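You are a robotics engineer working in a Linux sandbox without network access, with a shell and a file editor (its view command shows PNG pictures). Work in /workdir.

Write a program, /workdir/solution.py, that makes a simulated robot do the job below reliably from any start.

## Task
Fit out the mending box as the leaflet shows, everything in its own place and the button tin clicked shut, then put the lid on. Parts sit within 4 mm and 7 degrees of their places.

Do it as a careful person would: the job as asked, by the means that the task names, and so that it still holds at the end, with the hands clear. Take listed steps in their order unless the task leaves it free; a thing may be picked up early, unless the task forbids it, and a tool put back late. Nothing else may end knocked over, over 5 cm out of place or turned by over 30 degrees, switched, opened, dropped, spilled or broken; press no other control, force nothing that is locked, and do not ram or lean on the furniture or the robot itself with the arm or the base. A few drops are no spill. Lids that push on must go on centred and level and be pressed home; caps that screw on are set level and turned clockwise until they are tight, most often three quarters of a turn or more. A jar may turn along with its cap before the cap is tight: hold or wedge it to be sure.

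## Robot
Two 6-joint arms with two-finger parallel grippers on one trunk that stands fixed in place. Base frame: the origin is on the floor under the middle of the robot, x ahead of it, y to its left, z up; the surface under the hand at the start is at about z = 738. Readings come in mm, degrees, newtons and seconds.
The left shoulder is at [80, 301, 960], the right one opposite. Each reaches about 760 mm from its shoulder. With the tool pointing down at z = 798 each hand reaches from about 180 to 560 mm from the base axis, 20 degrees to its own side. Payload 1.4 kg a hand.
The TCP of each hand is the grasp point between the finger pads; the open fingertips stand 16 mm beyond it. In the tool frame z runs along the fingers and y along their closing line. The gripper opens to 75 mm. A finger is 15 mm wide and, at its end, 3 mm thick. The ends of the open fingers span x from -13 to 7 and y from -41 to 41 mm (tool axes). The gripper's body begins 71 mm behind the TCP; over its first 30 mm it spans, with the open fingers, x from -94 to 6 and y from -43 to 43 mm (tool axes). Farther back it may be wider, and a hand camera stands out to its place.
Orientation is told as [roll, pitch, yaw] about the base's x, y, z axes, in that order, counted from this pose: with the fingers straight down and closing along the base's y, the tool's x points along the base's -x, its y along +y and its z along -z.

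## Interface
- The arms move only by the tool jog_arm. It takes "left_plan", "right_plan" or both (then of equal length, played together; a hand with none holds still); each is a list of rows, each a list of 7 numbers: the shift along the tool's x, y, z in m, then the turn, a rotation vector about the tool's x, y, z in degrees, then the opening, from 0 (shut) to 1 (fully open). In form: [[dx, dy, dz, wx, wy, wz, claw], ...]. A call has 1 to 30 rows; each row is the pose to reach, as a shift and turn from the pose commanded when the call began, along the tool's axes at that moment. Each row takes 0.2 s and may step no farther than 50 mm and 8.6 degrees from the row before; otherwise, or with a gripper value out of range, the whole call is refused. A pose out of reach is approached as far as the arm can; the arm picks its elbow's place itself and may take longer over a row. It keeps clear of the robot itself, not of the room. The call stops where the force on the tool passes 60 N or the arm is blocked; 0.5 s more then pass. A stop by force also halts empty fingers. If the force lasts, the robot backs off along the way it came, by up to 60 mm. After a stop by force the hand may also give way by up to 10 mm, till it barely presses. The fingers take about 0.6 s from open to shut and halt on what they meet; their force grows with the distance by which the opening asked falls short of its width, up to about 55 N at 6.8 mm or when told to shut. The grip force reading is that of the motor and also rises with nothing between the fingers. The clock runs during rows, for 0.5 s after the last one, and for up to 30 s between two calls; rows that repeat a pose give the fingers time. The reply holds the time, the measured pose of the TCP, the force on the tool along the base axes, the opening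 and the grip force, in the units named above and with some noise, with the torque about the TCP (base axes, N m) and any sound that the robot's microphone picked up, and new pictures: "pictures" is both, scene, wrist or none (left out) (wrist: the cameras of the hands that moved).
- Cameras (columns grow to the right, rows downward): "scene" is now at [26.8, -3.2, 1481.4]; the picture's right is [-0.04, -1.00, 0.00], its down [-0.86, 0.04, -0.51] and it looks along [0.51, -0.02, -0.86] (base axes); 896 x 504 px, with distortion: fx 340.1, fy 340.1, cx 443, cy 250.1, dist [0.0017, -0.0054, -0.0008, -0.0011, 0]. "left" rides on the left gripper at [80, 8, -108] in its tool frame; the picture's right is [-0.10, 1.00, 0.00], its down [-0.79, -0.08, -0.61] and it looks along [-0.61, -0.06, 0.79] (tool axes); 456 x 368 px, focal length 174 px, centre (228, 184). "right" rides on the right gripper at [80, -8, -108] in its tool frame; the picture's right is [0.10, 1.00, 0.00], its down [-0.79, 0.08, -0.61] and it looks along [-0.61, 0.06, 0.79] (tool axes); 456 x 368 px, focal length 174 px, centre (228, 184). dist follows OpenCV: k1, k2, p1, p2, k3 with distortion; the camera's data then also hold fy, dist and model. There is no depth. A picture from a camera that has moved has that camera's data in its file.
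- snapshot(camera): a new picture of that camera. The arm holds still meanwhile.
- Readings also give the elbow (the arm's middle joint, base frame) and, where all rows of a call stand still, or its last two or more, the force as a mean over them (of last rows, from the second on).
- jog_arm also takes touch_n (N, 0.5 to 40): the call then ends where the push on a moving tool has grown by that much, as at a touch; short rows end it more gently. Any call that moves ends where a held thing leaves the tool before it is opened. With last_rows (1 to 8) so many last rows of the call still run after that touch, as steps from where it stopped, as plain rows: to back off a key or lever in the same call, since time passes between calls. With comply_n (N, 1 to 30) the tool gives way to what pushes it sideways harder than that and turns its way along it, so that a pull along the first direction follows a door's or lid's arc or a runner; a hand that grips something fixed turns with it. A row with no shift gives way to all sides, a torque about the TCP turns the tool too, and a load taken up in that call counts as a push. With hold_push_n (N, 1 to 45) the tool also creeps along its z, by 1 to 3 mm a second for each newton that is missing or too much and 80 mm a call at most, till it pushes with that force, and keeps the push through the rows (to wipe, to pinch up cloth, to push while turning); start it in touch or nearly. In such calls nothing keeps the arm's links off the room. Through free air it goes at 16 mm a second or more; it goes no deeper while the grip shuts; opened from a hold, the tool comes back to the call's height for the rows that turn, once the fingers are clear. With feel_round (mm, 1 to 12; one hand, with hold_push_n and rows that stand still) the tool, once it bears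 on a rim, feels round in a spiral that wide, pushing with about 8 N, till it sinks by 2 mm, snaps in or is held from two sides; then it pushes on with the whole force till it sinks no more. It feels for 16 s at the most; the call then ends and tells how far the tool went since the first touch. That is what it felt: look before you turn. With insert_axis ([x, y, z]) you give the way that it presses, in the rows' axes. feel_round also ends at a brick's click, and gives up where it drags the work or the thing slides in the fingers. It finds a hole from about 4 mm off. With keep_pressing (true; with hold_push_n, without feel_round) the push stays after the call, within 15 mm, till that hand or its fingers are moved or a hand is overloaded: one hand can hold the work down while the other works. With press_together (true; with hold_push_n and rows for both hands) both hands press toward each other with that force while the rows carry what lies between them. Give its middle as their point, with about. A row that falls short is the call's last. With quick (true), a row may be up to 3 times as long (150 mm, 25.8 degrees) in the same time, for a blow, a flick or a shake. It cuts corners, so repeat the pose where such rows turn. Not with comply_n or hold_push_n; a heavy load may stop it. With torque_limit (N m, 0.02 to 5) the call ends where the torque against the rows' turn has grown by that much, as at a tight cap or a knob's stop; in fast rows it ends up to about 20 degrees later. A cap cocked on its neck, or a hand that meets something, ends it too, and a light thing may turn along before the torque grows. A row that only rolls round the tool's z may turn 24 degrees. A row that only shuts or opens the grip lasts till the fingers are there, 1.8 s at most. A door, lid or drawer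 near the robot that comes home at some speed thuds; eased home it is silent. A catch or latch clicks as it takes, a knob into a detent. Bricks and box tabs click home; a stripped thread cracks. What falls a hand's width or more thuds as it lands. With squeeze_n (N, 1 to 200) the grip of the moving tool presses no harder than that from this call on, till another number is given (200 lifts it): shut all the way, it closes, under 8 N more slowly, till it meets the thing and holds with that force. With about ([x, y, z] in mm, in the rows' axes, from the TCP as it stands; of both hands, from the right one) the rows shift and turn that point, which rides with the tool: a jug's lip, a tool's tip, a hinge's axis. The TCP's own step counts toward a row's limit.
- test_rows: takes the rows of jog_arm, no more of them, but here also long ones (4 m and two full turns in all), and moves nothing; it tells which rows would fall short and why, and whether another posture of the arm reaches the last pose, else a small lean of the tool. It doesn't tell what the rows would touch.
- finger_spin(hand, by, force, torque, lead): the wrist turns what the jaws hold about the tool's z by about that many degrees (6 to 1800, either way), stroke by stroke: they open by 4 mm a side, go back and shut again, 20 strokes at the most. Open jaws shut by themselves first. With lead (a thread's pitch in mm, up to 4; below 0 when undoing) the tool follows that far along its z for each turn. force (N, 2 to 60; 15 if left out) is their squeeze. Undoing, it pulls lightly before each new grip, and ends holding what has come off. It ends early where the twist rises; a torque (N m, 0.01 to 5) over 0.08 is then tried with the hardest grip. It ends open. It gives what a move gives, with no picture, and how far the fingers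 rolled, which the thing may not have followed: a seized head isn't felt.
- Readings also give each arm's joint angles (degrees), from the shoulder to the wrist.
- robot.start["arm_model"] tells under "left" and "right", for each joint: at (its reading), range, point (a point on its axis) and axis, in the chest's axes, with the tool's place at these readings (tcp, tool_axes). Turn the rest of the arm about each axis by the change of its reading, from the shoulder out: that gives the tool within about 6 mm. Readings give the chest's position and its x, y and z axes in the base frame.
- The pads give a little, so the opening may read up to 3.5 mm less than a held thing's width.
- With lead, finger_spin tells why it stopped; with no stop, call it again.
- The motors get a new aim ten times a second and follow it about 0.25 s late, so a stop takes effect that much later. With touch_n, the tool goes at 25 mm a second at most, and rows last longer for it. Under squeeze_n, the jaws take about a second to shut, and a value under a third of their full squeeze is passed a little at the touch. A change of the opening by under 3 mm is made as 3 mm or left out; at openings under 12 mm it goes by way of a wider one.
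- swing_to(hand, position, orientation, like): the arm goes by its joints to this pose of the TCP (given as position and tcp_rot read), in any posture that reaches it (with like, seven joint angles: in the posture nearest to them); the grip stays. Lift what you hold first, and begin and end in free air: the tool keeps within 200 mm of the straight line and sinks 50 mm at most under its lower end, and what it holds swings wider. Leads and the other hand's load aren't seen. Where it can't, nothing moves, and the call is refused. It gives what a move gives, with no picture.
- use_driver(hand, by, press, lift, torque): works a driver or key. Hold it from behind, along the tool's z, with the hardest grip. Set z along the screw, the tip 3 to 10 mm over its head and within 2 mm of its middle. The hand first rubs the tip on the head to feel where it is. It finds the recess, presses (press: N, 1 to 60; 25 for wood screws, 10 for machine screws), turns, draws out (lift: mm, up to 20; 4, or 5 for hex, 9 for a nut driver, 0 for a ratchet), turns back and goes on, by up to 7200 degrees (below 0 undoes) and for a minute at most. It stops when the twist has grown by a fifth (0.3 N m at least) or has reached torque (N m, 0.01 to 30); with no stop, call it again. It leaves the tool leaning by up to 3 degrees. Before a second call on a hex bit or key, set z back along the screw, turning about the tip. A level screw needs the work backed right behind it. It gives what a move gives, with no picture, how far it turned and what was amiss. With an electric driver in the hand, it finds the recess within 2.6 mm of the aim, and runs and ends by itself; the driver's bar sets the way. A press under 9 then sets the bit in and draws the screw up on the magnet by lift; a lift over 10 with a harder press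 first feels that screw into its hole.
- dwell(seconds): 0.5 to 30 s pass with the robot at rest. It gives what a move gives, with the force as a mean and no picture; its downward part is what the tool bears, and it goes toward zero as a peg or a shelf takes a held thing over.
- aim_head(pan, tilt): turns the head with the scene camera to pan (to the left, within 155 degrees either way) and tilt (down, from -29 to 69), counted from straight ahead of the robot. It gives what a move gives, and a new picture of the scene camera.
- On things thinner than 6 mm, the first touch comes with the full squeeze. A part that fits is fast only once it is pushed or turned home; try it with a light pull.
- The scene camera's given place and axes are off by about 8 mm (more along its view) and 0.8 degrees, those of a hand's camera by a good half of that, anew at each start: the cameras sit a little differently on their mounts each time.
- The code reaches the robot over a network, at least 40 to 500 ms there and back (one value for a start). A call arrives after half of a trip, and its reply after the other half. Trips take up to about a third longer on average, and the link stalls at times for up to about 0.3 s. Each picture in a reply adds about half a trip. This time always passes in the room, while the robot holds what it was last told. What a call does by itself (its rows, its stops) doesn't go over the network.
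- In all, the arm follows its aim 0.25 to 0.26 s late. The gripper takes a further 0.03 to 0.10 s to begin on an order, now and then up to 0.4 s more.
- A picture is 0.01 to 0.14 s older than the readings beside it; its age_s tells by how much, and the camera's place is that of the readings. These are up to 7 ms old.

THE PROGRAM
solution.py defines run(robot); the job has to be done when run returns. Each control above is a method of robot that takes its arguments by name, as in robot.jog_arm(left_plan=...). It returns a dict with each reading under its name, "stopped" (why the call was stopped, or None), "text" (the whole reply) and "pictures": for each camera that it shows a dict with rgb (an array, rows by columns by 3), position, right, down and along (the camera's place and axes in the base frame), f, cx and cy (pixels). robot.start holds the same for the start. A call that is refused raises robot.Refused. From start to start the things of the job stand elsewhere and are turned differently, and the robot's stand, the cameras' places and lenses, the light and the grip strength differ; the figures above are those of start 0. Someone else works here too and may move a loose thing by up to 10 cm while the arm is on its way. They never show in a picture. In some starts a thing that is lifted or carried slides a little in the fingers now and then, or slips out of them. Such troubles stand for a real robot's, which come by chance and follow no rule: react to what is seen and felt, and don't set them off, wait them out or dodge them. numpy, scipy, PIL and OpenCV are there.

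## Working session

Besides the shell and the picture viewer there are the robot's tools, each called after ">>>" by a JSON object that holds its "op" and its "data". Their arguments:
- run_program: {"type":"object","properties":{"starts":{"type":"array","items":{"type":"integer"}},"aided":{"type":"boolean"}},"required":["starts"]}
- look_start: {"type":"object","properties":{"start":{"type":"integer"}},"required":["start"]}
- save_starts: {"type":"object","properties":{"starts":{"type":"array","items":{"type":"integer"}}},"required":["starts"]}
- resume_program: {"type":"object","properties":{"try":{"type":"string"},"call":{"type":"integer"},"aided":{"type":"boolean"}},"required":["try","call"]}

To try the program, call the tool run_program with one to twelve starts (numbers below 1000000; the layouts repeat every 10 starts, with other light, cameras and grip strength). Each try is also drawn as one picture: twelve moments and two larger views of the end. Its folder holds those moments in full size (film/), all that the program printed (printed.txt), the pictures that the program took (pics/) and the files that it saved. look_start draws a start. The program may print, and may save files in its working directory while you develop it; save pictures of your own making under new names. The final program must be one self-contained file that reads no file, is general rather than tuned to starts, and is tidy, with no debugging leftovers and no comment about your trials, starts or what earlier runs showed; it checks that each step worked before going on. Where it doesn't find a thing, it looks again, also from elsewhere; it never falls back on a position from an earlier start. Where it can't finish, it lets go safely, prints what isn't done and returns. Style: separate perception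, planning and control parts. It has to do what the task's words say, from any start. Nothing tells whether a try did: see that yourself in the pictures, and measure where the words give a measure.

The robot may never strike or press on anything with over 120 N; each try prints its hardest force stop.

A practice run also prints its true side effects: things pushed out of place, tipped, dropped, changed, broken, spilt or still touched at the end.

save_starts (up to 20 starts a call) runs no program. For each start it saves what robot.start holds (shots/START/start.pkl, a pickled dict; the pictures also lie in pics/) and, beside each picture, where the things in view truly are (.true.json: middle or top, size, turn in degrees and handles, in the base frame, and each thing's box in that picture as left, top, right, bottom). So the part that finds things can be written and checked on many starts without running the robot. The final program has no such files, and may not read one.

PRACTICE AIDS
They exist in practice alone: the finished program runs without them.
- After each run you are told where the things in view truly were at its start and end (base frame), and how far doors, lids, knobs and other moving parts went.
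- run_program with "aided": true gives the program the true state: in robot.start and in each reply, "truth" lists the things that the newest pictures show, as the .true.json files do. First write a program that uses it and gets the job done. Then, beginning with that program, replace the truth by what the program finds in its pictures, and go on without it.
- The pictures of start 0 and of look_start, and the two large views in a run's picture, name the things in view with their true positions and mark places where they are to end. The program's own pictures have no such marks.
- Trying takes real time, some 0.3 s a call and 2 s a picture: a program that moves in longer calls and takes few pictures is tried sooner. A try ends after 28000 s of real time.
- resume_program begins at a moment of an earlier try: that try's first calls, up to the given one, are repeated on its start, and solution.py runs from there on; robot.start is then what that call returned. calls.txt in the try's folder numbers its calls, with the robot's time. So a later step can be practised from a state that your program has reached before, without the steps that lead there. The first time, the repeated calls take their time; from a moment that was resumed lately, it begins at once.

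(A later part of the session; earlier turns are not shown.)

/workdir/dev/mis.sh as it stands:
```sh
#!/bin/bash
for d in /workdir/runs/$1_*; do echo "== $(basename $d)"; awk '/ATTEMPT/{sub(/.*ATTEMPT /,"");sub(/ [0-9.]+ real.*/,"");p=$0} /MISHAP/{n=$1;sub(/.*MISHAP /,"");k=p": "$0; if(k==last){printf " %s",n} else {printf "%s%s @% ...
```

```bash
cd /workdir && dev/mis.sh 028 | cut -c1-220; tail -30 runs/028_start16/printed.txt
```

```text
== 028_start10
black reel: take it is no longer where it was @190
purple needle case: bring it cannot be put down as it is held @433 434 435
box lid: check the box was not where it had been @898
box lid: find the box was not where it had been @919
[box lid] real 2102 cpu 257
== 028_start11
gold thimble: insert it has shifted in the fingers by more than the arm can make up for @513
tin lid: take the fingers met something @683
box lid: advance the box was not where it had been @873
box lid: check the box was not where it had been @892
box lid: inspect the box was not where it had been @917
box lid: check the box was not where it had been @935
[blue reel, box lid] real 2151 cpu 283
== 028_start12
blue reel: hover it is no longer where it was @416 424
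blue reel: take it is no longer where it was @445 470 499 555
11 left real 1317 cpu 179
== 028_start13
green needle case: insert it has shifted in the fingers by more than the arm can make up for @483
[] real 2056 cpu 223
== 028_start14
red reel: take it is no longer where it was @284
red reel: find it was not found @495 557
red reel: hover it is no longer where it was @582
red reel: find it was not found @651 712
11 left real 1914 cpu 251
== 028_start15
green reel: take it is no longer where it was @181
box lid: insert the box was not where it had been @880 928 981 1039 1095
[box lid] real 3167 cpu 288
== 028_start16
TypeError: 'NoneType' object is not subscriptable
18 left real 517 cpu 84
== 028_start17
TypeError: 'NoneType' object is not subscriptable
18 left real 504 cpu 86
== 028_start18
long divider: insert it has shifted in the fingers by more than the arm can make up for @92
long divider: bring it cannot be put down as it is held @93 94
gold thimble: advance it does not sit in its place @663
gold thimble: find it was not found @725 781
7 left real 2051 cpu 241
== 028_start19
long divider: dip it has shifted in the fingers by more than the arm can make up for @71
long divider: bring it cannot be put down as it is held @72 73
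short divider 1: insert it does not go into its holder @319
short divider 1: bring it cannot be put down as it is held @320 321
18 left real 1006 cpu 148
                                                               ^^^^^^^^^^^
  File "solution.py", line 250, in centre
    return self.outward(self.middle)
           ~~~~~~~~~~~~^^^^^^^^^^^^^
  File "solution.py", line 261, in outward
    return carry(self.T, np.asarray(points, float) * self.scale)
  File "solution.py", line 54, in carry
    return np.asarray(points, float) @ T[:3, :3].T + T[:3, 3]
                                       ~^^^^^^^^
TypeError: 'NoneType' object is not subscriptable
```

```bash
cd /workdir && cat src/g_control.py
```

```text
# ======================================================================================
# Control
# ======================================================================================

HOVER, SWAY = 7.0, 1.8
TAPS = np.vstack([np.zeros((2, 3)), 1.6 * ring(3), -2.6 * ring(3)])


class Mishap(Exception):
    """A step has not gone as planned."""


class Load:
    """A part in a hand; grip is the tool's pose in the part's frame and width the opening that it takes."""

    def __init__(self, side, part, grip, width):
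        self.side, self.part, self.grip, self.width = side, part, grip, width


class Arms:
    """Moves the hands to true poses and takes their pictures."""

    def __init__(self, robot, world, planner):
        self.robot, self.world, self.planner, self.reply = robot, world, planner, robot.start
        self.commanded = {side: tool_read(robot.start, side) for side in SIDES}
        self.opening = dict.fromkeys(SIDES, FULL_OPENING)
        self.load, self.clicked = None, False

    def tool(self, side):
        return self.world.calibration.true_tool(side, tool_read(self.reply, side))

    def tools(self):
        return {side: self.tool(side) for side in SIDES}

    def width(self, side):
        return self.reply[side + "_grip_width"]

    def jog(self, plans, **options):
        """Plays rows through the readings given for each hand; returns whether the call ended early."""
        for side, readings in plans.items():
            steps = [difference(inverse(self.commanded[side]) @ T, np.eye(4)) for T in readings]
            options[side + "_plan"] = [np.r_[step[:3] / 1000, step[3:], self.opening[side] / FULL_OPENING].tolist() for step in steps]
        self.reply = self.robot.jog_arm(**options)
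        self.clicked |= any(sound in self.reply["text"] for sound in ("click", "snap"))
        ended = bool(self.reply["stopped"]) or "out of reach" in self.reply["text"] or "hold_push_n" in options
        for side, readings in plans.items():
            read = tool_read(self.reply, side)
            for T in (readings[:1] if ended else readings) + [read]:
                self.world.calibration.travelled(side, T)
            self.commanded[side] = read if ended else readings[-1]
        self.mind_load()
        return ended

    def mind_load(self):
        load = self.load
        if load:
            load.part.T = self.tool(load.side) @ inverse(load.grip)
            if self.width(load.side) < 0.4 * load.width:
                load.part.forget()
                self.load = None
                raise Mishap("it slipped out of the fingers")

    def follow(self, side, tools, step=30.0, **options):
        """Moves through true poses in rows of at most so many mm; returns whether it was stopped."""
        ahead = [reachable(side, self.world.calibration.reading_for(side, tool)) for tool in tools]
        while ahead:
            readings = []
            for last, T in zip([self.commanded[side]] + ahead, ahead):
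                rows = int(np.ceil((np.linalg.norm(difference(T, last).reshape(2, 3), axis=1) / (step, 6.5)).max()))
                readings += [between(last, T, (k + 1) / rows) for k in range(rows)]
            if readings and self.jog({side: readings[:24]}, **options):
                return True
            ahead = readings[24:]
        return False

    def slide(self, side, tool, step=12.0, **options):
        return self.follow(side, [tool], step, **options)

    def lag(self, side):
        """How far a hand stands above where it is told to be."""
        return self.reply[side + "_position"][2] - self.commanded[side][2, 3]

    def lower(self, side, tool, force=2.5):
        """Moves down to a pose in short steps, until the hand bears on something; returns how far above the pose it has ended."""
        free, short = self.lag(side), self.tool(side)[2, 3] - tool[2, 3]
        height = short - free
        for _ in range(int(abs(short) / 4) + 6):
            height -= min(short, 5)
            self.slide(side, raised(tool, height))
            pressed, short = self.lag(side) - free, self.tool(side)[2, 3] - tool[2, 3]
            if pressed > (1 if self.reply[side + "_contact_force"][2] > force else force + 7):
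                self.slide(side, raised(tool, height + pressed - 1))
                break
            if short < 1 or self.reply["stopped"]:
                break
        return short

    def shimmy(self, side, tool):
        """Moves slowly to a near pose, swaying in small circles on the way."""
        start, goal = self.commanded[side], self.world.calibration.reading_for(side, tool)
        sways = np.vstack([np.tile(SWAY * ring(7), (3, 1)), 0 * UP])
        self.jog({side: [reachable(side, moved(between(start, goal, (k + 1) / len(sways)), sway)) for k, sway in enumerate(sways)]})

    def points(self, side):
        """Points on a hand and on what it holds, in the tool's frame."""
        points = hand_points(round(max(self.width(side), self.opening[side])))
        if self.load and self.load.side == side:
            points = np.vstack([points, self.load.part.at(inverse(self.load.grip)).outward(self.load.part.corners)])
        return points

    def lift_load(self):
        """Raises the held part above all things, and round the platform's edge."""
        side, height = self.load.side, max(self.world.table + CEILING - self.load.part.foot, 10)
        self.follow(side, [off_platform(raised(self.tool(side), rise), self.points(side)) for rise in np.arange(9, height + 9, 9)])

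    def travel(self, side, goal):
        """Goes over the things to a pose, after taking the other arm out of the way if need be."""
        points = self.points(side)
        poses, room = self.planner.path(side, self.tools(), goal, points)
        for azimuth in (0, 60):
            if room <= 18 and not (self.load and self.load.side != side):
                self.draw_in(other(side), azimuth)
                poses, room = self.planner.path(side, self.tools(), goal, points)
        if room < 0:
            raise Mishap("there is no clear way for the hand")
        if self.follow(side, poses[1:]):
            raise Mishap("the arm met something on its way")

    def draw_in(self, side, azimuth):
        """Takes a hand high and near its shoulder, and at least so many degrees round to its own side."""
        joints, outward = joints_for(side, self.tool(side)), OUTWARD[side]
        for goal in drawn_in(side, joints[0], joints[5]), drawn_in(side, outward * max(outward * joints[0], azimuth), joints[5] / 2):
            self.follow(side, self.planner.path(side, self.tools(), goal, self.points(side))[0][1:], 45.0)

    def set_fingers(self, side, opening, squeeze=200):
        self.opening[side] = min(opening, FULL_OPENING)
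        self.jog({side: [self.commanded[side]]}, squeeze_n=squeeze)

    def look(self, *sides):
        """Views of the hands' cameras, taken at one moment; the pause also shows where the hands come to rest."""
        self.jog({side: [self.commanded[side]] for side in sides}, pictures="wrist")
        for side in sides:
            self.commanded[side] = between(self.commanded[side], tool_read(self.reply, side), 0.4)
        return [self.world.view(self.reply, side) for side in sides]

    def overview(self):
        """Views of the whole table from the head, with the arms out of the way."""
        for side in SIDES:
            self.draw_in(side, 88)
        return [self.world.view(self.robot.aim_head(pan=pan, tilt=56), "scene") for pan in (30, -15)]


class Job:
    """Puts the parts in, step by step, and sees to it that each has got to its place."""

    TRIES = 7

    def __init__(self, robot):
        self.world = World(robot.start)
        self.planner = Planner(self.world)
        self.arms = Arms(robot, self.world, self.planner)
        self.misfits = 0

    # ---- looking

    def look(self, *sides):
        """Views of the hands' cameras, set right by the box where they show it."""
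        world, views = self.world, self.arms.look(*sides)
        for view in views:
            if world.overlooks_box(view):
                self.misfits = 0 if world.take_bearing(view) else self.misfits + 1
        if self.misfits >= 3:
            self.misfits = 0
            world.find_box_again(self.arms.overview())
            raise Mishap("the box was not where it had been")
        return [world.place_camera(view) for view in views]

    def go_to_see(self, body, sides=SIDES, eyes=(), margin=18.0, busy=()):
        """Takes the better placed of some hands to where it sees a body; returns that hand, or None."""
        tools = self.arms.tools()
        _, tool, side = min(((*self.planner.viewpoint(side, tools, body, eyes, margin, busy), side) for side in sides), key=lambda o: o[0])
        if tool is None:
            return None
        self.arms.opening[side] = FULL_OPENING
        self.arms.travel(side, tool)
        return side

    def view_of(self, body, views=(), sides=SIDES):
        """A list with one more view of a body, unless no hand can get to see it."""
        side = self.go_to_see(body, sides, [view.eye for view in views])
        return [*views, *(self.look(side) if side else ())]

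    def get_bearings(self):
        """Finds the box, learns the errors of arms and cameras from views of it, and then finds all else."""
        world, overview = self.world, self.arms.overview()
        if not world.find_box(overview):
            raise Mishap("the box was not found")
        world.balance_colours(overview)
        world.survey(overview)
        for side in SIDES[::-1]:
            views = []
            while len(views) < 7 and self.go_to_see(world.box, [side], [view.eye for view in views], 45 if len(views) < 3 else 20):
                views += self.arms.look(side)
                if len(views) == 3:
                    world.calibration.mount_camera(side, views)
                for view in views if len(views) >= 3 else ():
                    view.registered or world.register(view, 7, 100)
            if sum(view.registered for view in views) < 3:
                raise Mishap(f"the {side} hand's camera does not make out the box")
            world.balance_colours([world.place_camera(view) for view in views])
        world.calibration.fix_frame()
        world.survey(overview)
        self.search_overview(overview)

    def search_overview(self, overview):
        for view in overview:
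            self.world.search_for(self.world.unsure(), [view])

    def examine(self, part):
        """Looks closely at a loose part and its neighbours; returns the views, or none if the part is not there."""
        world, views = self.world, []
        for count in range(4):
            views = self.view_of(part, views, [nearer_side(part)])
            found = world.review(part, views)
            if part.T is None:
                return []
            plain = part.certainty > SURE and abs(part.T[2, 2]) > 0.99
            if found and (abs(world.notch_side(part, views)) > 0.6 if part.notch else count >= min(int(part.failures) + (not plain), 2)):
                break
        if not views:
            return []
        world.review_tray(views)
        for neighbour in world.known(part):
            if neighbour.T is not None and not neighbour.seated and length(neighbour.centre - part.centre) < part.reach + neighbour.reach + 45:
                world.review(neighbour, views)
        for count in range(len(views)):
            doubted = [neighbour for neighbour in world.unsure() if neighbour is not part and neighbour.reach < LARGE]
            world.search_for(doubted, views[:count + 1], round_about([part.centre], part.reach + 90))
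            if part.T is None:
                return []
        if part.notch and world.notch_side(part, views) < 0:
            part.T = part.T @ spin(180)
        return views

    def search(self, part, place):
        """Looks for the missing parts with a hand over a place, or with the head if there is no place."""
        world = self.world
        if place is None:
            return self.search_overview(self.arms.overview())
        for view in self.view_of(part.at(part.standing(np.eye(4), (*place[:2], world.ground(place))))):
            world.search_for(world.unsure(), [view])

    def find(self, part):
        """Views that show a part where it now is. The longer it has to be searched for, the less is asked of a match."""
        places = [part.last_seen] * (part.last_seen is not None) + [None, *self.world.lookouts(), None]
        credit, part.examined = 0.0, []
        for count in range(len(places) + 1):
            if part.T is not None:
                guess, views = part.centre, self.examine(part)
                part.examined.append(part.centre if views else guess)
                doubts = sum(length(part.examined[-1] - letdown) < 20 for letdown in part.letdowns)
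                if views and part.certainty * 0.75 ** doubts > credit:
                    credit, match = part.certainty * 0.75 ** doubts, (part.T, part.certainty, views)
            if credit > 0.8 * SURE * max(1 - count / 12, 0) or count == len(places):
                break
            part.forget()
            self.search(part, places[count])
        part.examined = []
        if not credit:
            raise Mishap("it was not found")
        part.T, part.certainty, views = match
        return views

    # ---- handling

    def hover(self, part, aside, views):
        """Plans a grip and takes a hand over it, again if the view from there shows that the plan does not hold."""
        world, arms, planner = self.world, self.arms, self.planner
        for _ in range(3):
            cost, side, tool, width, stations = planner.pick(part, aside)
            if not np.isfinite(cost):
                raise Mishap("no hand can get it to its place")
            planned, risk = part.T, planner.risk(part, tool, width)
            arms.opening[side] = planner.opening_for(part, tool, width)
            arms.travel(side, raised(tool, max(45, part.outward(part.corners)[:, 2].max() + 40 - tool[2, 3])))
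            if not world.review(part, views[-2:] + self.look(side)):
                raise Mishap("it is no longer where it was")
            tool = part.likest(part.T, planned) @ inverse(planned) @ tool
            shift, turn = part.gap(part.T, planned)
            if shift < 8 and turn < 20 and planner.risk(part, tool, width) < 1.5 * risk + 3:
                return side, tool, width, stations
        raise Mishap("it keeps moving")

    def take(self, part, side, tool, width, views):
        """Picks a part up with a planned grip, which is aimed anew once the fingers are round it."""
        world, arms = self.world, self.arms
        planned, grip = part.T, inverse(part.T) @ tool
        leeway = max(14 - min(length(point - grip[:3, 3]) for point, _, _ in part.pinches), 4)
        arms.slide(side, raised(tool, arms.tool(side)[2, 3] - tool[2, 3] - 14))
        short = arms.lower(side, tool, 3)
        if short > leeway:
            raise Mishap("the fingers met something")
        world.review(part, views[-1:] + self.look(side))
        if part.T is None or part.gap(part.T, planned)[0] > 8 or part.gap(part.T, planned)[1] > 20:
            raise Mishap("it is no longer where it was")
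        tool = raised(part.likest(part.T, planned) @ grip, (short + 1) * (short > 2))
        arms.lower(side, tool, 3)
        arms.set_fingers(side, 0, part.squeeze)
        if not width - 4.5 < arms.width(side) < width + 3 or arms.width(side) < 0.4:
            arms.set_fingers(side, arms.width(side) + PLAY + width * (arms.width(side) < width))
            raise Mishap("the fingers did not close on it as they should")
        arms.load = Load(side, part, inverse(part.likest(part.T, planned)) @ arms.tool(side), arms.width(side))
        part.seated, part.origin, part.letdowns, arms.clicked = False, part.T, [], False
        arms.lift_load()

    def sight_load(self, watcher):
        """Finds how the held part sits in the fingers; returns by how many mm that differs from what was thought."""
        load = self.arms.load
        views = self.look(*filter(None, (watcher, load.side)))
        self.arms.mind_load()
        body = self.world.in_hand(load.part, self.arms.tool(load.side), views) or load.part
        shift, turn = load.part.gap(body.T, load.part.T)
        load.part.T, load.grip = body.T, inverse(body.T) @ self.arms.tool(load.side)
        return shift + np.radians(turn) * body.reach

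    def watcher_for(self, station, *others):
        """Takes the free hand to where it sees the mouth of a holder differently from the carrying hand and others."""
        arms, load = self.arms, self.arms.load
        eyes = [carry(arms.tool(side), self.world.calibration.mounts[side][:3, 3]) for side in (load.side, *filter(None, others))]
        busy = [arms.tool(load.side), self.aim(station.T, station.mouth + HOVER), self.aim(station.T, station.mouth / 2)]
        return self.go_to_see(load.part.at(raised(station.T, station.mouth + HOVER)), [other(load.side)], eyes, busy=busy)

    def bring(self, stations):
        """Carries the held part over the best of some stations; returns that one and the hand that watches."""
        arms, load, watcher = self.arms, self.arms.load, None
        for _ in range(3):
            cost, station, tool = self.planner.put(load.part, load.side, load.grip, load.width, stations)
            if cost > 6 * REGRIP and len(stations) == 1:
                stations = stations + self.planner.stopovers(load.part, stations[0])
                cost, station, tool = self.planner.put(load.part, load.side, load.grip, load.width, stations)
            if tool is None:
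                raise Mishap("it cannot be put down as it is held")
            arms.travel(load.side, raised(tool, max(self.world.table + CEILING - load.part.at(station.T).foot, station.mouth + 15)))
            watcher = self.watcher_for(station) if station.mouth else None
            if self.sight_load(watcher) < 8:
                break
        return station, watcher

    def aim(self, target, height):
        """The pose of the tool that has the held part so high over a target."""
        load = self.arms.load
        tool = raised(load.part.likest(target, load.part.T), height) @ load.grip
        if self.world.calibration.room(load.side, tool) < -1:
            raise Mishap("it has shifted in the fingers by more than the arm can make up for")
        return tool

    def dip(self, target, mouth, end):
        """Starts a divider into its slots: one end goes in first and finds the wall, which lines up the other."""
        load, along = self.arms.load, end * target[:3, 0]
        tilt = np.cross(UP, along) * np.degrees(5 / load.part.reach)
        self.arms.slide(load.side, self.aim(moved(target, -2.5 * along, tilt), mouth + HOVER))
        self.arms.shimmy(load.side, self.aim(moved(target, -2.5 * along, tilt), mouth - 1))
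        self.arms.slide(load.side, self.aim(moved(target, 2 * along, tilt), mouth - 2))
        self.arms.shimmy(load.side, self.aim(moved(target, 2 * along, tilt / 2), mouth - 8))
        self.arms.slide(load.side, self.aim(target, mouth - 12))

    def sink(self, target, mouth):
        """Lowers the held part to a target and works it past what it meets; returns whether it has got there."""
        arms, load = self.arms, self.arms.load
        slack = 7 if load.part.lid else 2
        short = arms.lower(load.side, self.aim(target, -4)) - 4
        for force in (2.5, 5, 10):
            if short > slack and (force < 5 or short < mouth - 5):
                arms.shimmy(load.side, self.aim(target, short - 3))
                short = arms.lower(load.side, self.aim(target, -4), force) - 4
        return short < slack + 1.5

    def insert(self, station, watcher):
        """Lines the held part up over its holder and lowers it in; while it meets the rim, it tries a little to the side."""
        world, arms, side, part = self.world, self.arms, self.arms.load.side, self.arms.load.part
        seat = inverse(world.box.T) @ station.T if station.onward else part.seat
        for attempt, offset in enumerate(TAPS):
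            if attempt == 3:
                watcher = self.watcher_for(station, watcher) or watcher
            for _ in range(3):
                arms.slide(side, self.aim(world.box.T @ seat, station.mouth + HOVER))
                if self.sight_load(watcher) < 2:
                    break
            if part.paint == "ply":
                self.dip(moved(world.box.T @ seat, offset), station.mouth, (-1) ** attempt)
            if (part.paint != "ply" or self.sight_load(watcher) < 5) and self.sink(moved(world.box.T @ seat, offset), station.mouth):
                return
            world.calibration.box_may_have_moved(0.5)
            rim = part.at(world.box.T @ seat).foot + station.mouth
            arms.slide(side, raised(arms.tool(side), max(rim - part.foot, 0) + HOVER + part.reach / 6))
            self.sight_load(watcher)
        raise Mishap("it does not go into its holder")

    def let_go(self):
        """Opens the fingers a little and lifts them clear."""
        arms, load = self.arms, self.arms.load
        arms.load = None
        arms.set_fingers(load.side, load.width + 0.7 * PLAY)
        arms.slide(load.side, raised(arms.tool(load.side), 55), 8.0)

    def set_down(self, target):
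        self.arms.slide(self.arms.load.side, self.aim(target, 12))
        self.arms.lower(self.arms.load.side, self.aim(target, -15))
        self.let_go()

    def press_home(self, part):
        """Presses on the middle of a lid, harder and harder until it clicks."""
        arms = self.arms
        side, tool = self.planner.press(part)
        if tool is None:
            raise Mishap("no hand can press on it")
        arms.opening[side] = 0
        arms.travel(side, raised(tool, 15))
        for force in (30, 45):
            if not arms.clicked:
                arms.lower(side, raised(tool, -8))
                arms.jog({side: [arms.commanded[side]] * 15}, hold_push_n=force, insert_axis=(-tool[2, :3]).tolist())
                arms.jog({side: [arms.commanded[side]] * 10}, hold_push_n=1, insert_axis=(-tool[2, :3]).tolist())
                arms.slide(side, raised(tool, 5))
        arms.slide(side, raised(tool, 50))
        if part.clicks and not arms.clicked:
            raise Mishap("it did not click")

    def check(self, part, views=()):
        """Whether a part is seen in its place; it is looked at from more sides before it counts as out of it."""
        for _ in range(3):
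            if views and self.world.check_seat(part, views[-2:]):
                return True
            views = self.view_of(part.at(self.world.seat(part)), views)
        return bool(views) and self.world.check_seat(part, views[-2:])

    def advance(self, part, aside=False):
        """Takes a part up once and puts it into its seat or, failing that, where it is better placed for it."""
        if part is self.world.parts[-1] and not self.inspect():
            raise Mishap("the box is not ready for it")
        views = self.find(part)
        if self.world.at_seat(part) and not part.clicks:
            part.seated = True
            return
        if length(to_shoulder(part)) > STRETCHED:
            self.planner.stretch_for(part)
        culprit = None if aside else self.planner.hindrance(part)
        if culprit:
            self.advance(culprit, True)
            return
        part.letdowns.append(part.centre)
        side, tool, width, stations = self.hover(part, aside, views)
        self.take(part, side, tool, width, views)
        station, watcher = self.bring(stations)
        if not station.mouth:
            self.set_down(station.T)
            return
        self.insert(station, watcher)
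        self.let_go()
        self.world.calibration.box_may_have_moved(0.3)
        if not station.onward:
            if part.lid:
                self.press_home(part)
            if not self.check(part, self.look(*filter(None, (watcher, side)))):
                raise Mishap("it does not sit in its place")

    def recover(self):
        """Puts down what is held: on a free spot or, failing that, on whatever is under it."""
        arms = self.arms
        for _ in range(2):
            with contextlib.suppress(Mishap):
                if arms.load:
                    arms.lift_load()
                    self.set_down(self.bring(self.planner.dumps(arms.load.part))[0].T)
        with contextlib.suppress(Mishap):
            if load := arms.load:
                arms.lower(load.side, raised(arms.tool(load.side), self.world.table - load.part.foot))
                self.let_go()

    # ---- the job as a whole

    def attempt(self, part):
        part.failures += 0.25
        try:
            self.advance(part)
        except Mishap as mishap:
            part.failures, part.trouble = part.failures + 0.75, str(mishap)
            self.recover()

    def urgency(self, part):
        """Within a step, parts that are easy to get at come first, and of those the ones with the longest way."""
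        if part.T is None:
            return int(part.failures), True, 0.0
        return int(part.failures), self.planner.difficulty(part) > 3 * REGRIP, -length(self.world.seat(part)[:3, 3] - part.centre)

    def next_part(self):
        """The part to go on with, if any; a lid waits until all before it is in."""
        complete = True
        for step in self.world.steps:
            pending = [part for part in step if not part.seated and part.failures < self.TRIES and (complete or not part.lid)]
            if pending:
                return min(pending, key=self.urgency)
            complete &= all(part.seated for part in step)
        return None

    def inspect(self):
        """Whether all parts are still seen in their places, before the box is closed."""
        views = self.view_of(self.world.box, self.view_of(self.world.box))
        return all([self.check(part, views) for part in self.world.parts[:-1] if part.paint != "tin"])

    def fit_out(self):
        while part := self.next_part():
            self.attempt(part)

    def finish(self):
        """Takes the hands clear, and tells what is not done."""
        self.recover()
        for side in SIDES:
            self.arms.draw_in(side, 30)
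        for part in self.world.parts:
            if not part.seated:
                print(f"Not done: the {part.name} is not in its place ({part.trouble}).")


def run(robot):
    job = Job(robot)
    try:
        job.get_bearings()
        job.fit_out()
    except (Mishap, robot.Refused) as trouble:
        print(f"Not done: the mending box is not fitted out ({trouble}).")
    job.finish()
```

```bash
cd /workdir && cat src/e_world.py
```

```text
USUAL_TABLE = 740.0
LONG, LARGE = 80, 150
DOUBTFUL, SURE = 0.09, 0.25
ASKEW = 4.5

# How far a pose may be off, as three shifts and three turns; between the fingers they are along the tool's axes.
LOOSE, SEATED = (4, 4, 5, 10, 10, 10), (1.5, 1.5, 2.5, 3, 3, 3)
HELD, SLIPPED, SWIVELLED = (3, 1, 3, 0.15, 0.15, 0.15), (3, 1, 3, 1, 7, 1), (2, 2, 2, 6, 6, 6)


def resting(thing):
    slide = max(2 * thing.grain, 3.5)
    return slide, slide, 0.9, 0.3, 0.3, min(np.degrees(1.5 * slide / thing.reach), 12)


def claim(body):
    """How strongly the pictures speak for a match, against one of another thing in its place."""
    return body.certainty * body.reach


def best(bodies):
    return max(filter(None, bodies), key=lambda body: body.merit, default=None)


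class World:
    """What is known about the things on the table, and how pictures add to it."""

    def __init__(self, start):
        self.calibration = Calibration(start)
        self.box = Thing("box", box_solids())
        self.table, self.top = USUAL_TABLE, (np.abs(MAP[..., :2] - (480, 50)) < (330, 680)).all(-1)
        self.balance = dict.fromkeys(("scene", *SIDES), 1)
        self.trays, self.furniture, self.steps, self.parts = [], [], [], []

    def fixed(self):
        return [thing for thing in (self.box, PLATFORM, *self.trays, *self.furniture) if thing.T is not None]

    def known(self, but=None):
        return [part for part in self.parts if part.T is not None and (but is None or part.name != but.name)]

    def large(self):
        return [self.box] + self.trays + [part for part in self.known() if part.reach > LARGE]

    def neighbours(self, thing):
        return [part for part in self.known(thing) if part.reach <= LARGE]

    def rivals(self, body):
        """The loose parts that are thought to be in the very room that a body takes up."""
        return [part for part in self.neighbours(body) if not part.seated and max(
            (clearance(a.samples(), [b], 5) < 1.5).mean() for a, b in ((body, part), (part, body))) > 0.3]

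    def unsure(self):
        return [part for part in self.parts if part.certainty <= SURE and not part.seated]

    def ground(self, point):
        """The height of what lies under a point."""
        for holder in self.trays + [self.box] * bool(self.parts):
            if (np.abs(holder.inward(point)[:2]) < holder.bounds[0, 1, :2]).all():
                return self.table + holder.bounds[0, 1, 2] * holder.scale
        return self.table

    def seat(self, part):
        return self.box.T @ part.seat

    def at_seat(self, part):
        """Whether a part's pose is that of its seat, as nearly as it can be seen."""
        home = part.at(part.likest(self.seat(part), part.T))
        strays = np.linalg.norm(part.outward(part.corners) - home.outward(part.corners), axis=1)
        return length((part.centre - home.centre) / (3.5, 3.5, 5)) < 1 and part.gap(part.T, home.T)[1] < 6 and strays.max() < 8

    def lookouts(self):
        """Places over which to look for something that is missing, the likeliest first."""
        holders = self.trays[:1] + [self.box]
        places = [holder.outward(np.multiply(holder.bounds[0, 1], corner)) for holder in holders
                  for corner in ((0.5, 0.5, 0), (-0.5, -0.5, 0), (0.6, -0.6, 0), (-0.6, 0.6, 0))]
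        spread = MAP[::55, ::55][(self.top & (REACHES.min(0) < 700) & ~footprints(self.furniture + holders))[::55, ::55]]
        return places + sorted(spread, key=lambda place: length(place - holders[0].centre))

    # ---- views

    def view(self, reply, camera):
        view = View(reply["pictures"][camera], camera, reply)
        view.rgb = view.rgb * self.balance[camera]
        return self.place_camera(view)

    def place_camera(self, view):
        """Gives the view the camera pose and the hands that the readings imply."""
        view.T, view.spotter, view.hands = self.calibration.camera_pose(view), None, []
        for side in SIDES:
            tool = self.calibration.true_tool(side, tool_read(view.reply, side))
            view.hands.append(hand_body(round(view.reply[side + "_grip_width"])).at(tool))
            view.hands += limb_bodies(side, tool) if side != view.camera else []
        return view

    def balance_colours(self, views):
        """Takes the colour cast of one camera from how it sees the lining of the empty box."""
        floor = self.box.outward(grid((120, 8), (70, 8), (0, 1)) + UP * FLOOR)
        seen = np.vstack([view.sample(view.project(floor)[None])[0][view.sees(floor, [self.box] + view.hands, 0.1)]
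                          for view in views]) + 1
        cast = np.median(seen / seen.mean(1, keepdims=True), 0) * np.mean(PAINT["lining"]) / PAINT["lining"]
        self.balance[views[0].camera] = gains = np.float32(cast ** -0.7)
        for view in views:
            view.rgb, view.spotter = view.rgb * gains, None

    def spotter(self, view, thing):
        backdrop = [body for body in self.fixed() + self.known() if body.reach > LARGE and body.name != thing.name] + view.hands
        if view.spotter is None or view.spotter.backdrop != backdrop:
            view.spotter = Spotter(view, backdrop, self.table, self.top)
        return view.spotter

    def in_view(self, part, view):
        """The share of the part that the view shows."""
        return view.sees(part.samples(), self.fixed() + self.known(part) + view.hands, 5).mean()

    # ---- the box as the measuring mark

    def overlooks_box(self, view):
        return view.eye[2] > self.table + 95 and length(view.eye - self.box.centre) < 480 and view.shows(view.project(self.box.centre))

    def register(self, view, swing=0.0, limit=40, least=0.35):
        """Fits the camera of a view to the box and learns from that; swing is how far its aim may be off."""
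        expected = self.place_camera(view).T
        own = view.hands[0 if view.camera == "left" else -1] if view.camera in SIDES else None

        def sight():
            hands = [body.at(view.T @ inverse(expected) @ body.T) if body is own else body for body in view.hands]
            return view, self.box, self.known() + self.trays + hands

        def aim(x):
            view.T = moved(expected, turn=x, about=own.outward((-44, 0, -100)) if own else None)

        def arrange(x):
            view.T = moved(guess, *(x * spreads).reshape(2, 3))

        if swing:
            search(aim, grid(*[(swing, swing / 10)] * 3), sight())
        guess, spreads = view.T, np.repeat((10.0, 3.0) if swing else (4.0, 1.0), 3)
        _, covariance, outlines = fit(arrange, 6, lambda: [sight()], (8, 6, 4, 2) if swing else (5, 2))
        view.agreement = agreement(outlines, 30)
        noise = 0.6 * covariance * np.outer(spreads, spreads) + np.diag(np.repeat((0.05, 0.01), 3)) ** 2
        view.surprise = self.calibration.learn(view, self.box, noise, limit) if view.agreement > least else np.inf
        self.move_box(self.calibration.box_pose)
        self.place_camera(view)
        view.registered = view.surprise < limit
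        return view.registered

    def take_bearing(self, view):
        """Registers a view; if it does not fit, then either the arm is off or the box has moved."""
        covariance = self.calibration.covariance.copy()
        for distance, swing, least in ((0, 0, 0.35), (0.7, 0, 0.35), (3, 2, 0.4), (15, 7, 0.5)):
            self.calibration.box_may_have_moved(distance)
            if self.register(view, swing, least=least):
                return True
            self.calibration.arm_may_be_off(view.camera)
        self.calibration.covariance = covariance
        return False

    def move_box(self, T):
        for part in self.known():
            if part.seated:
                part.T = T @ inverse(self.box.T) @ part.T
        self.calibration.state[:4] = [*T[:3, 3], heading(T[:3, 0])]
        self.box.T, self.box.scale, self.table = self.calibration.box_pose, self.calibration.scale, T[2, 3]

    # ---- poses of single things

    def fitted(self, thing, T, views, spreads, axes=np.eye(3)):
        """The thing in the pose near T at which its edges fall on those in the views, of which the last counts as true."""
        body, views = thing.at(T), [copy.copy(view) for view in views]
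        centre, cameras = body.centre, [view.T for view in views]

        def arrange(x):
            body.T = moved(T, *(x[:6] * spreads).reshape(2, 3) @ axes.T, centre)
            for view, camera, shift in zip(views, cameras, x[6:].reshape(-1, 3)):
                view.T = moved(camera, shift * (0.25 if view.registered and views[-1].registered else 1.5))

        scenery = self.fixed() + self.known(thing)
        spans = (7, 5, 3, 2) if thing.reach > LONG else (3, 2) if views[-1].camera == "scene" else (6, 3, 2)
        outlines = fit(arrange, 3 + 3 * len(views), lambda: [(view, body, scenery + view.hands) for view in views], spans)[2]
        body.agreement = agreement(outlines, 4)
        body.support = (body.agreement - 0.3) * sum(map(len, outlines))
        return body

    def rated(self, body, views):
        """Notes on a fitted body how much of the pictures it explains, and how certain that makes it."""
        rivals = self.rivals(body)
        others = [part for part in self.neighbours(body) if part not in rivals]
        areas = [Patch(self.spotter(view, body), body, body.centre, others, 0).match(body.T)[:2]
                 for view in views if view.shows(view.project(body.centre))]
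        explained, in_view = np.sum(areas + [(0, 0)], 0)
        if body.reach > LONG:
            explained = max(explained, in_view * (body.agreement - 0.45))
        body.merit = explained * (body.agreement + 0.15)
        body.certainty = body.merit / (in_view + 0.15 * body.reach ** 2)
        stronger = [part for part in self.neighbours(body) if claim(part) > claim(body) or part.seated]
        if body.merit > 0 and (set(rivals) & set(stronger) or clearance(body.samples(), self.furniture + stronger, 5).min() < -1):
            body.merit, body.certainty = 0.35 * body.merit, 0.35 * body.certainty
        return body

    def accept(self, part, body):
        """Takes a match for the part, and drops the weaker ones of other parts in its place."""
        for rival in self.rivals(body):
            if claim(rival) < claim(body):
                rival.forget()
        part.T, part.certainty = body.T, body.certainty

    def rested(self, thing, T, view):
        """The nearest resting pose, at the same place in the view, and how many mm it differs from T."""
        ups = np.array([(rest @ thing.symmetries)[:, 2, :3] for rest in thing.rests]).reshape(-1, 3) @ T[:3, :3].T
        up, centre = ups[ups[:, 2].argmax()], thing.at(T).centre
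        T = moved(T, turn=unit(np.cross(up, UP)) * angle_between(up, UP), about=centre)
        drop, ray = self.ground(centre) - thing.at(T).foot, unit(centre - view.eye)
        shift = np.r_[ray[:2] * drop * ray[2] / max(ray[2] ** 2, 0.3), drop]
        return moved(T, shift), np.hypot(drop, np.radians(angle_between(up, UP)) * min(thing.reach, 40))

    def refined(self, thing, T, views):
        """The thing fitted and rated near T: at rest on the ground, unless the pictures show that it leans or lies higher."""
        level, off = self.rested(thing, T, views[-1])
        still = self.rated(self.fitted(thing, level, views, resting(thing)), views)
        if off > ASKEW or len(views) > 1:
            free = self.rated(self.fitted(thing, T if off > ASKEW else still.T, views, LOOSE), views)
            if self.rested(thing, free.T, views[-1])[1] > ASKEW and free.merit > still.merit + (off <= ASKEW) * 0.1 * abs(still.merit):
                return free
        return still

    def spotted(self, thing, views, area):
        """The best match for the thing within an area of the table, as seen in the last view; None if there is none."""
        spotter, matches = self.spotter(views[-1], thing), []
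        others = [part for part in self.neighbours(thing) if part not in self.unsure()]
        ways = thing.ways_to_rest(np.degrees(3 * thing.grain / thing.reach))
        middle = np.mean([thing.at(rest).centre[2] - thing.at(rest).foot for rest in thing.rests])
        for place in spotter.places(thing, self.table + middle + 3, others, area, 5 if thing.reach < LARGE else 8):
            patch = Patch(spotter, thing, place, others, max(0.55 * thing.reach, 12))
            foot = [*place[:2], self.ground(place) if isinstance(thing, Part) else self.table]
            found = sorted((patch.match(thing.standing(way, foot)) for way in ways), key=lambda match: -match[0])
            matches += [match for k, match in enumerate(found[:12]) if all(
                thing.gap(match[2], better[2])[1] > 40 for better in found[:k])]
        bodies, least = [], 0
        for gain, _, T in sorted(matches, key=lambda match: -match[0]):
            if gain > least and len(bodies) < 5 and (area & round_about([thing.at(T).centre], 15)).any():
                bodies.append(self.refined(thing, T, views))
                least = max(least, gain * (0.45 if bodies[-1].agreement > 0.6 else 0.15))
        return best(bodies)

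    def review(self, part, views):
        """Fits a loose part anew to the views that show it, and forgets its place if it is not there."""
        shares = [self.in_view(part, view) for view in views]
        views = [view for view, share in zip(views, shares) if share > 0.3]
        if not views:
            return False
        body = self.refined(part, part.T, views)
        if body.certainty < (SURE if body.agreement < 0.65 else DOUBTFUL):
            body = best([body, self.spotted(part, views, round_about([part.centre], part.reach + 20))])
        if body.agreement < 0.6 and len(views) > 1:
            ray = unit(views[-1].eye - body.centre)
            body = best([body] + [self.refined(part, moved(body.T, ray * nearer), views) for nearer in (9, 18, 30)])
        if part.turns == ROUND and not part.reversible and self.rested(part, body.T @ part.flip, views[-1])[1] < ASKEW:
            body = best([body, self.refined(part, body.T @ part.flip, views)])
        if body.certainty > DOUBTFUL:
            self.accept(part, body)
        elif max(shares) > 0.6:
            part.forget()
        return body.certainty > DOUBTFUL

    def review_tray(self, views):
        """Fits the notions tray to close views, which place its pegs and stands better than the head's."""
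        for tray in self.trays[:1]:
            body = self.fitted(tray, tray.T, views, (2.5, 2.5, 0.2, 0.03, 0.03, 0.8))
            tray.T = pose((*body.T[:2, 3], self.table), UP * heading(body.T[:3, 0])) if body.agreement > 0.5 else tray.T

    def search_for(self, parts, views, area=True):
        """Looks for parts in the last view. The strongest match counts first; those that it bears on are then looked for again."""
        def match(part):
            free = grown(self.top, 12 if part.reach < LONG else -20) & ~footprints(self.furniture) & (REACHES.min(0) < 800)
            body = self.spotted(part, views, area & free & ~round_about(part.examined, 22))
            if body and all(length(body.centre - place) > 12 for place in part.examined) and body.certainty > max(part.certainty, DOUBTFUL):
                matches[part] = body

        matches, eye = {}, views[-1].eye
        for part in parts:
            match(part)
        while matches:
            part = max(matches, key=lambda found: claim(matches[found]))
            before = self.known()
            self.accept(part, matches.pop(part))
            crossed = [found for found, body in matches.items()
                       if length(np.cross(body.centre - eye, unit(part.centre - eye))) < 0.8 * (body.reach + part.reach)]
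            for again in crossed + [ousted for ousted in before if ousted.T is None and ousted not in crossed]:
                matches.pop(again, None)
                match(again)

    def notch_side(self, part, views):
        """Above zero if a divider's notch shows where its pose has it, below zero if it shows at the other end."""
        evidence = 0.0
        for view in views:
            face = 2.1 * np.sign(part.inward(view.eye)[1])
            spots = np.array([[[(end * part.notch + x, face, z) for x in np.arange(-8, 8.1)] for z in np.arange(13, 20.1)]
                              for end in (1, -1)])
            points = part.outward(spots.reshape(-1, 3))
            rows = view.sees(points, self.fixed() + self.known(part) + view.hands, 1).reshape(spots.shape[:3]).all((0, 2))
            if rows.sum() > 2:
                strips = np.log(view.sample(view.project(points)[None]).reshape(spots.shape)[:, rows] + 20)
                profile = np.median(strips - strips[:, :, [0, 1, -2, -1]].mean(2, keepdims=True), 1)
                evidence -= np.diff(np.linalg.norm(profile, axis=-1)[:, 4:-4].max(1))[0]
        return evidence

    def in_hand(self, part, tool, views):
        """The held part fitted to the views, or None if they do not show it between the fingers."""
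        def better(body, starts, spreads):
            rival = max((self.fitted(part, T, views, spreads, tool[:3, :3]) for T in starts), key=lambda b: b.agreement)
            return rival if rival.agreement > body.agreement + 0.05 else body

        ray = unit(part.centre - views[-1].eye)
        body = self.fitted(part, part.T, views, HELD, tool[:3, :3])
        body = better(body, [moved(part.T, ray * far) for far in (-4, 4)], HELD)
        body = better(body, [body.T], SLIPPED)
        if part.swivels:
            pinch, level = carry(body.T, part.pinches[0][0]), body.T[:3, :3].T
            starts = [moved(body.T, turn=turn, about=pinch) for turn in np.vstack([0 * UP, 9 * ring(6), 20 * ring(10)]) @ level]
            body = max((self.fitted(part, T, views, SWIVELLED, tool[:3, :3]) for T in starts), key=lambda b: b.support)
        if body.agreement < 0.6:
            slips = [moved(part.T, turn=tool[:3, 1] * angle, about=carry(tool, (0, 0, 8))) for angle in
                     np.array([-1, -0.6, -0.35, -0.15, 0.15, 0.35, 0.6, 1]) * min(2400 / part.reach, 70)]
            slips += [moved(part.T, way * far) for way in (-UP, tool[:3, 0], -tool[:3, 0]) for far in (6, 13)]
            body.agreement += 0.05
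            body = better(body, slips, SLIPPED)
        return body if body.agreement > 0.35 else None

    def seen_through(self, body, views):
        """The share of the edges that a body in the box would hide and that the views show all the same."""
        shown, scenery = [np.zeros(6)], self.fixed() + self.known(body)
        behind = [self.box] + [part for part in self.neighbours(body) if length(part.centre - body.centre) < body.reach]
        for view, thing in itertools.product(views, behind):
            outline = Outline(view, thing, scenery + view.hands)
            if len(outline):
                outline.match(2)
                sides = view.rays(np.vstack([outline.pixels + 1.5 * side * outline.normals for side in (-1, 1)]))
                points = thing.outward(outline.points)
                covered = (trace([body], view.eye, sides)[0].reshape(2, -1) < np.linalg.norm(points - view.eye, axis=1)).all(0)
                shown.append(outline.confirmed()[covered])
        return np.concatenate(shown).mean()

    def check_seat(self, part, views):
        """Notes and returns whether the views show the part in its place."""
        seat = self.seat(part)
        home, astray = self.fitted(part, seat, views, SEATED), self.fitted(part, part.T, views, LOOSE)
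        body = astray if astray.agreement > home.agreement + 0.12 else home
        shown = body.agreement > max(self.seen_through(body, views) + 0.15, 0.25)
        part.T, part.seated = body.T if shown else part.T, shown and self.at_seat(body)
        return part.seated

    # ---- the table as a whole

    def mapped(self, views, feature, height=0):
        """The cells of the table's map in which any of the views shows a feature."""
        spotters = [self.spotter(view, self.box) for view in views]
        return np.any([spotter.mapped(getattr(spotter, feature), self.table + height) for spotter in spotters], 0)

    def find_top(self, views):
        """Maps the table's top from views of the head's camera."""
        bare, taken = grown(grown(self.mapped(views, "bare"), -9), 9), footprints(self.large())
        values = np.select([taken, bare, self.mapped(views, "vivid"), self.mapped(views, "clear")], [2, 1, 0.1, -0.25], -0.01)
        self.top = best_rectangle(values, self.box.centre)
        for view in views:
            view.spotter = None

    def find_large(self, thing, views):
        return best(self.spotted(thing, [view], grown(self.top, -60)) for view in views)

    def find_box(self, views):
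        box = self.find_large(self.box, views)
        if box is None:
            return False
        self.calibration.box_may_have_moved(30)
        self.move_box(raised(box.T, self.table - box.T[2, 3]))
        return sum(self.register(view, 2, np.inf) for view in views) > 0

    def find_box_again(self, views):
        """Looks whether the box has been moved farther than the hands' cameras can follow."""
        self.calibration.box_may_have_moved(3)
        if not any([self.register(view, 1, least=0.5) for view in views]):
            box = self.find_large(self.box, views)
            if box and box.agreement > 0.35:
                self.calibration.box_may_have_moved(10)
                T = max((box.T, box.T @ spin(180)), key=lambda T: T[:3, 0] @ self.box.T[:3, 0])
                self.move_box(raised(T, self.table - T[2, 3]))
                for view in views:
                    self.register(view, 2)

    def survey(self, views):
        """Once the box is found, finds the other large things in views of the head's camera."""
        self.steps = leaflet_steps(self.box.scale)
        self.parts, self.trays, self.furniture = sum(self.steps, []), [], []
        lid = self.find_large(self.parts[-1], [self.place_camera(view) for view in views])
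        if lid:
            self.parts[-1].T, self.parts[-1].certainty = lid.T, DOUBTFUL
        self.find_notions_tray(views)
        self.find_top(views)
        self.find_plain_tray(views)
        self.find_furniture(views)

    def find_notions_tray(self, views):
        tray = Thing("notions tray", notions_tray_solids(), self.box.scale)
        tray.grain = 8.0
        tray = self.find_large(tray, views)
        if tray is None:
            return
        self.trays = [tray]
        fittings = Thing(tray.name, tray.solids[5:], tray.scale)
        tray.T = max((tray.T, tray.T @ spin(180)), key=lambda T: self.fitted(fittings, T, views, resting(fittings)).agreement)
        tray.T = self.fitted(tray, tray.T, views, resting(tray)).T

    def find_plain_tray(self, views):
        """The other tray is known by having the colour of the first."""
        alike = self.mapped(views, "like_tray", TRAY_FLOOR) & grown(self.top, -10) & ~grown(footprints(self.trays + [self.box]), 15)
        for cells in pieces(grown(alike, -5), 45)[:1]:
            middle, size, angle = cv2.minAreaRect(np.float32(cells[:, :2]))
            if min(size) > 150:
                self.trays.append(Body("tray", tray_solids(np.add(size, 10) / 2), pose((*middle, self.table), UP * angle)))

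    def find_furniture(self, views):
        """What is large and not yet known is the leaflet, if it has no vivid colours, or else a basket."""
        hidden = covered(views[0].on_level(views[0].project(body.outward(body.corners)), self.table) for body in self.large())
        bare = grown(grown(self.mapped(views, "bare"), -13), 13)
        unknown = grown(self.top & self.mapped(views, "clear") & ~bare & ~grown(hidden, 6), -20)
        vivid = self.mapped(views, "vivid")
        for cells in pieces(grown(unknown, -30), 30):
            area = grown(grown(covered([cells]), 45) & unknown, 20)
            leaflet = vivid[area].mean() < 0.06 and best(self.leaflet_behind(MAP[area], views[::step]) for step in (1, -1))
            self.furniture.append(leaflet or Body("basket", basket_solids(corners_of(MAP[area])), pose(UP * self.table)))

    def leaflet_behind(self, cells, views):
        """The leaflet that hides these cells, if it is one: it stands on their longest side that faces the robot."""
        corners = corners_of(cells)
        inward = np.cross(UP, np.roll(corners, -1, 0) - corners)
        T = spin(heading(inward[inward[:, 0].argmax()]))
        xs, ys, _ = (cells @ T[:3, :3]).T
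        foot = ys[xs < xs.min() + 25]
        leaflet = Body("leaflet", leaflet_solids(), T @ pose((xs.min(), (foot.min() + foot.max()) / 2, self.table)))

        def arrange(x):
            leaflet.T, leaflet.scale = T @ pose((8 * x[0], 8 * x[1], 0), (0, 2 * x[2], 2 * x[3])), scale + 0.03 * x[4]

        sights = [(view, leaflet, self.fixed() + view.hands) for view in views]
        for reach in (8, 5):
            T, scale = leaflet.T, leaflet.scale
            search(arrange, grid((0.6 * reach, 0.75), (reach, 0.75), (0, 1), (reach, 1), (reach / 2, 0.66)), sights[0])
        T, scale = leaflet.T, leaflet.scale
        leaflet.merit = agreement(fit(arrange, 5, lambda: sights, (6, 4, 2))[2], 4)
        return leaflet if abs(leaflet.scale - 1) < 0.25 and leaflet.merit > 0.3 else None
```

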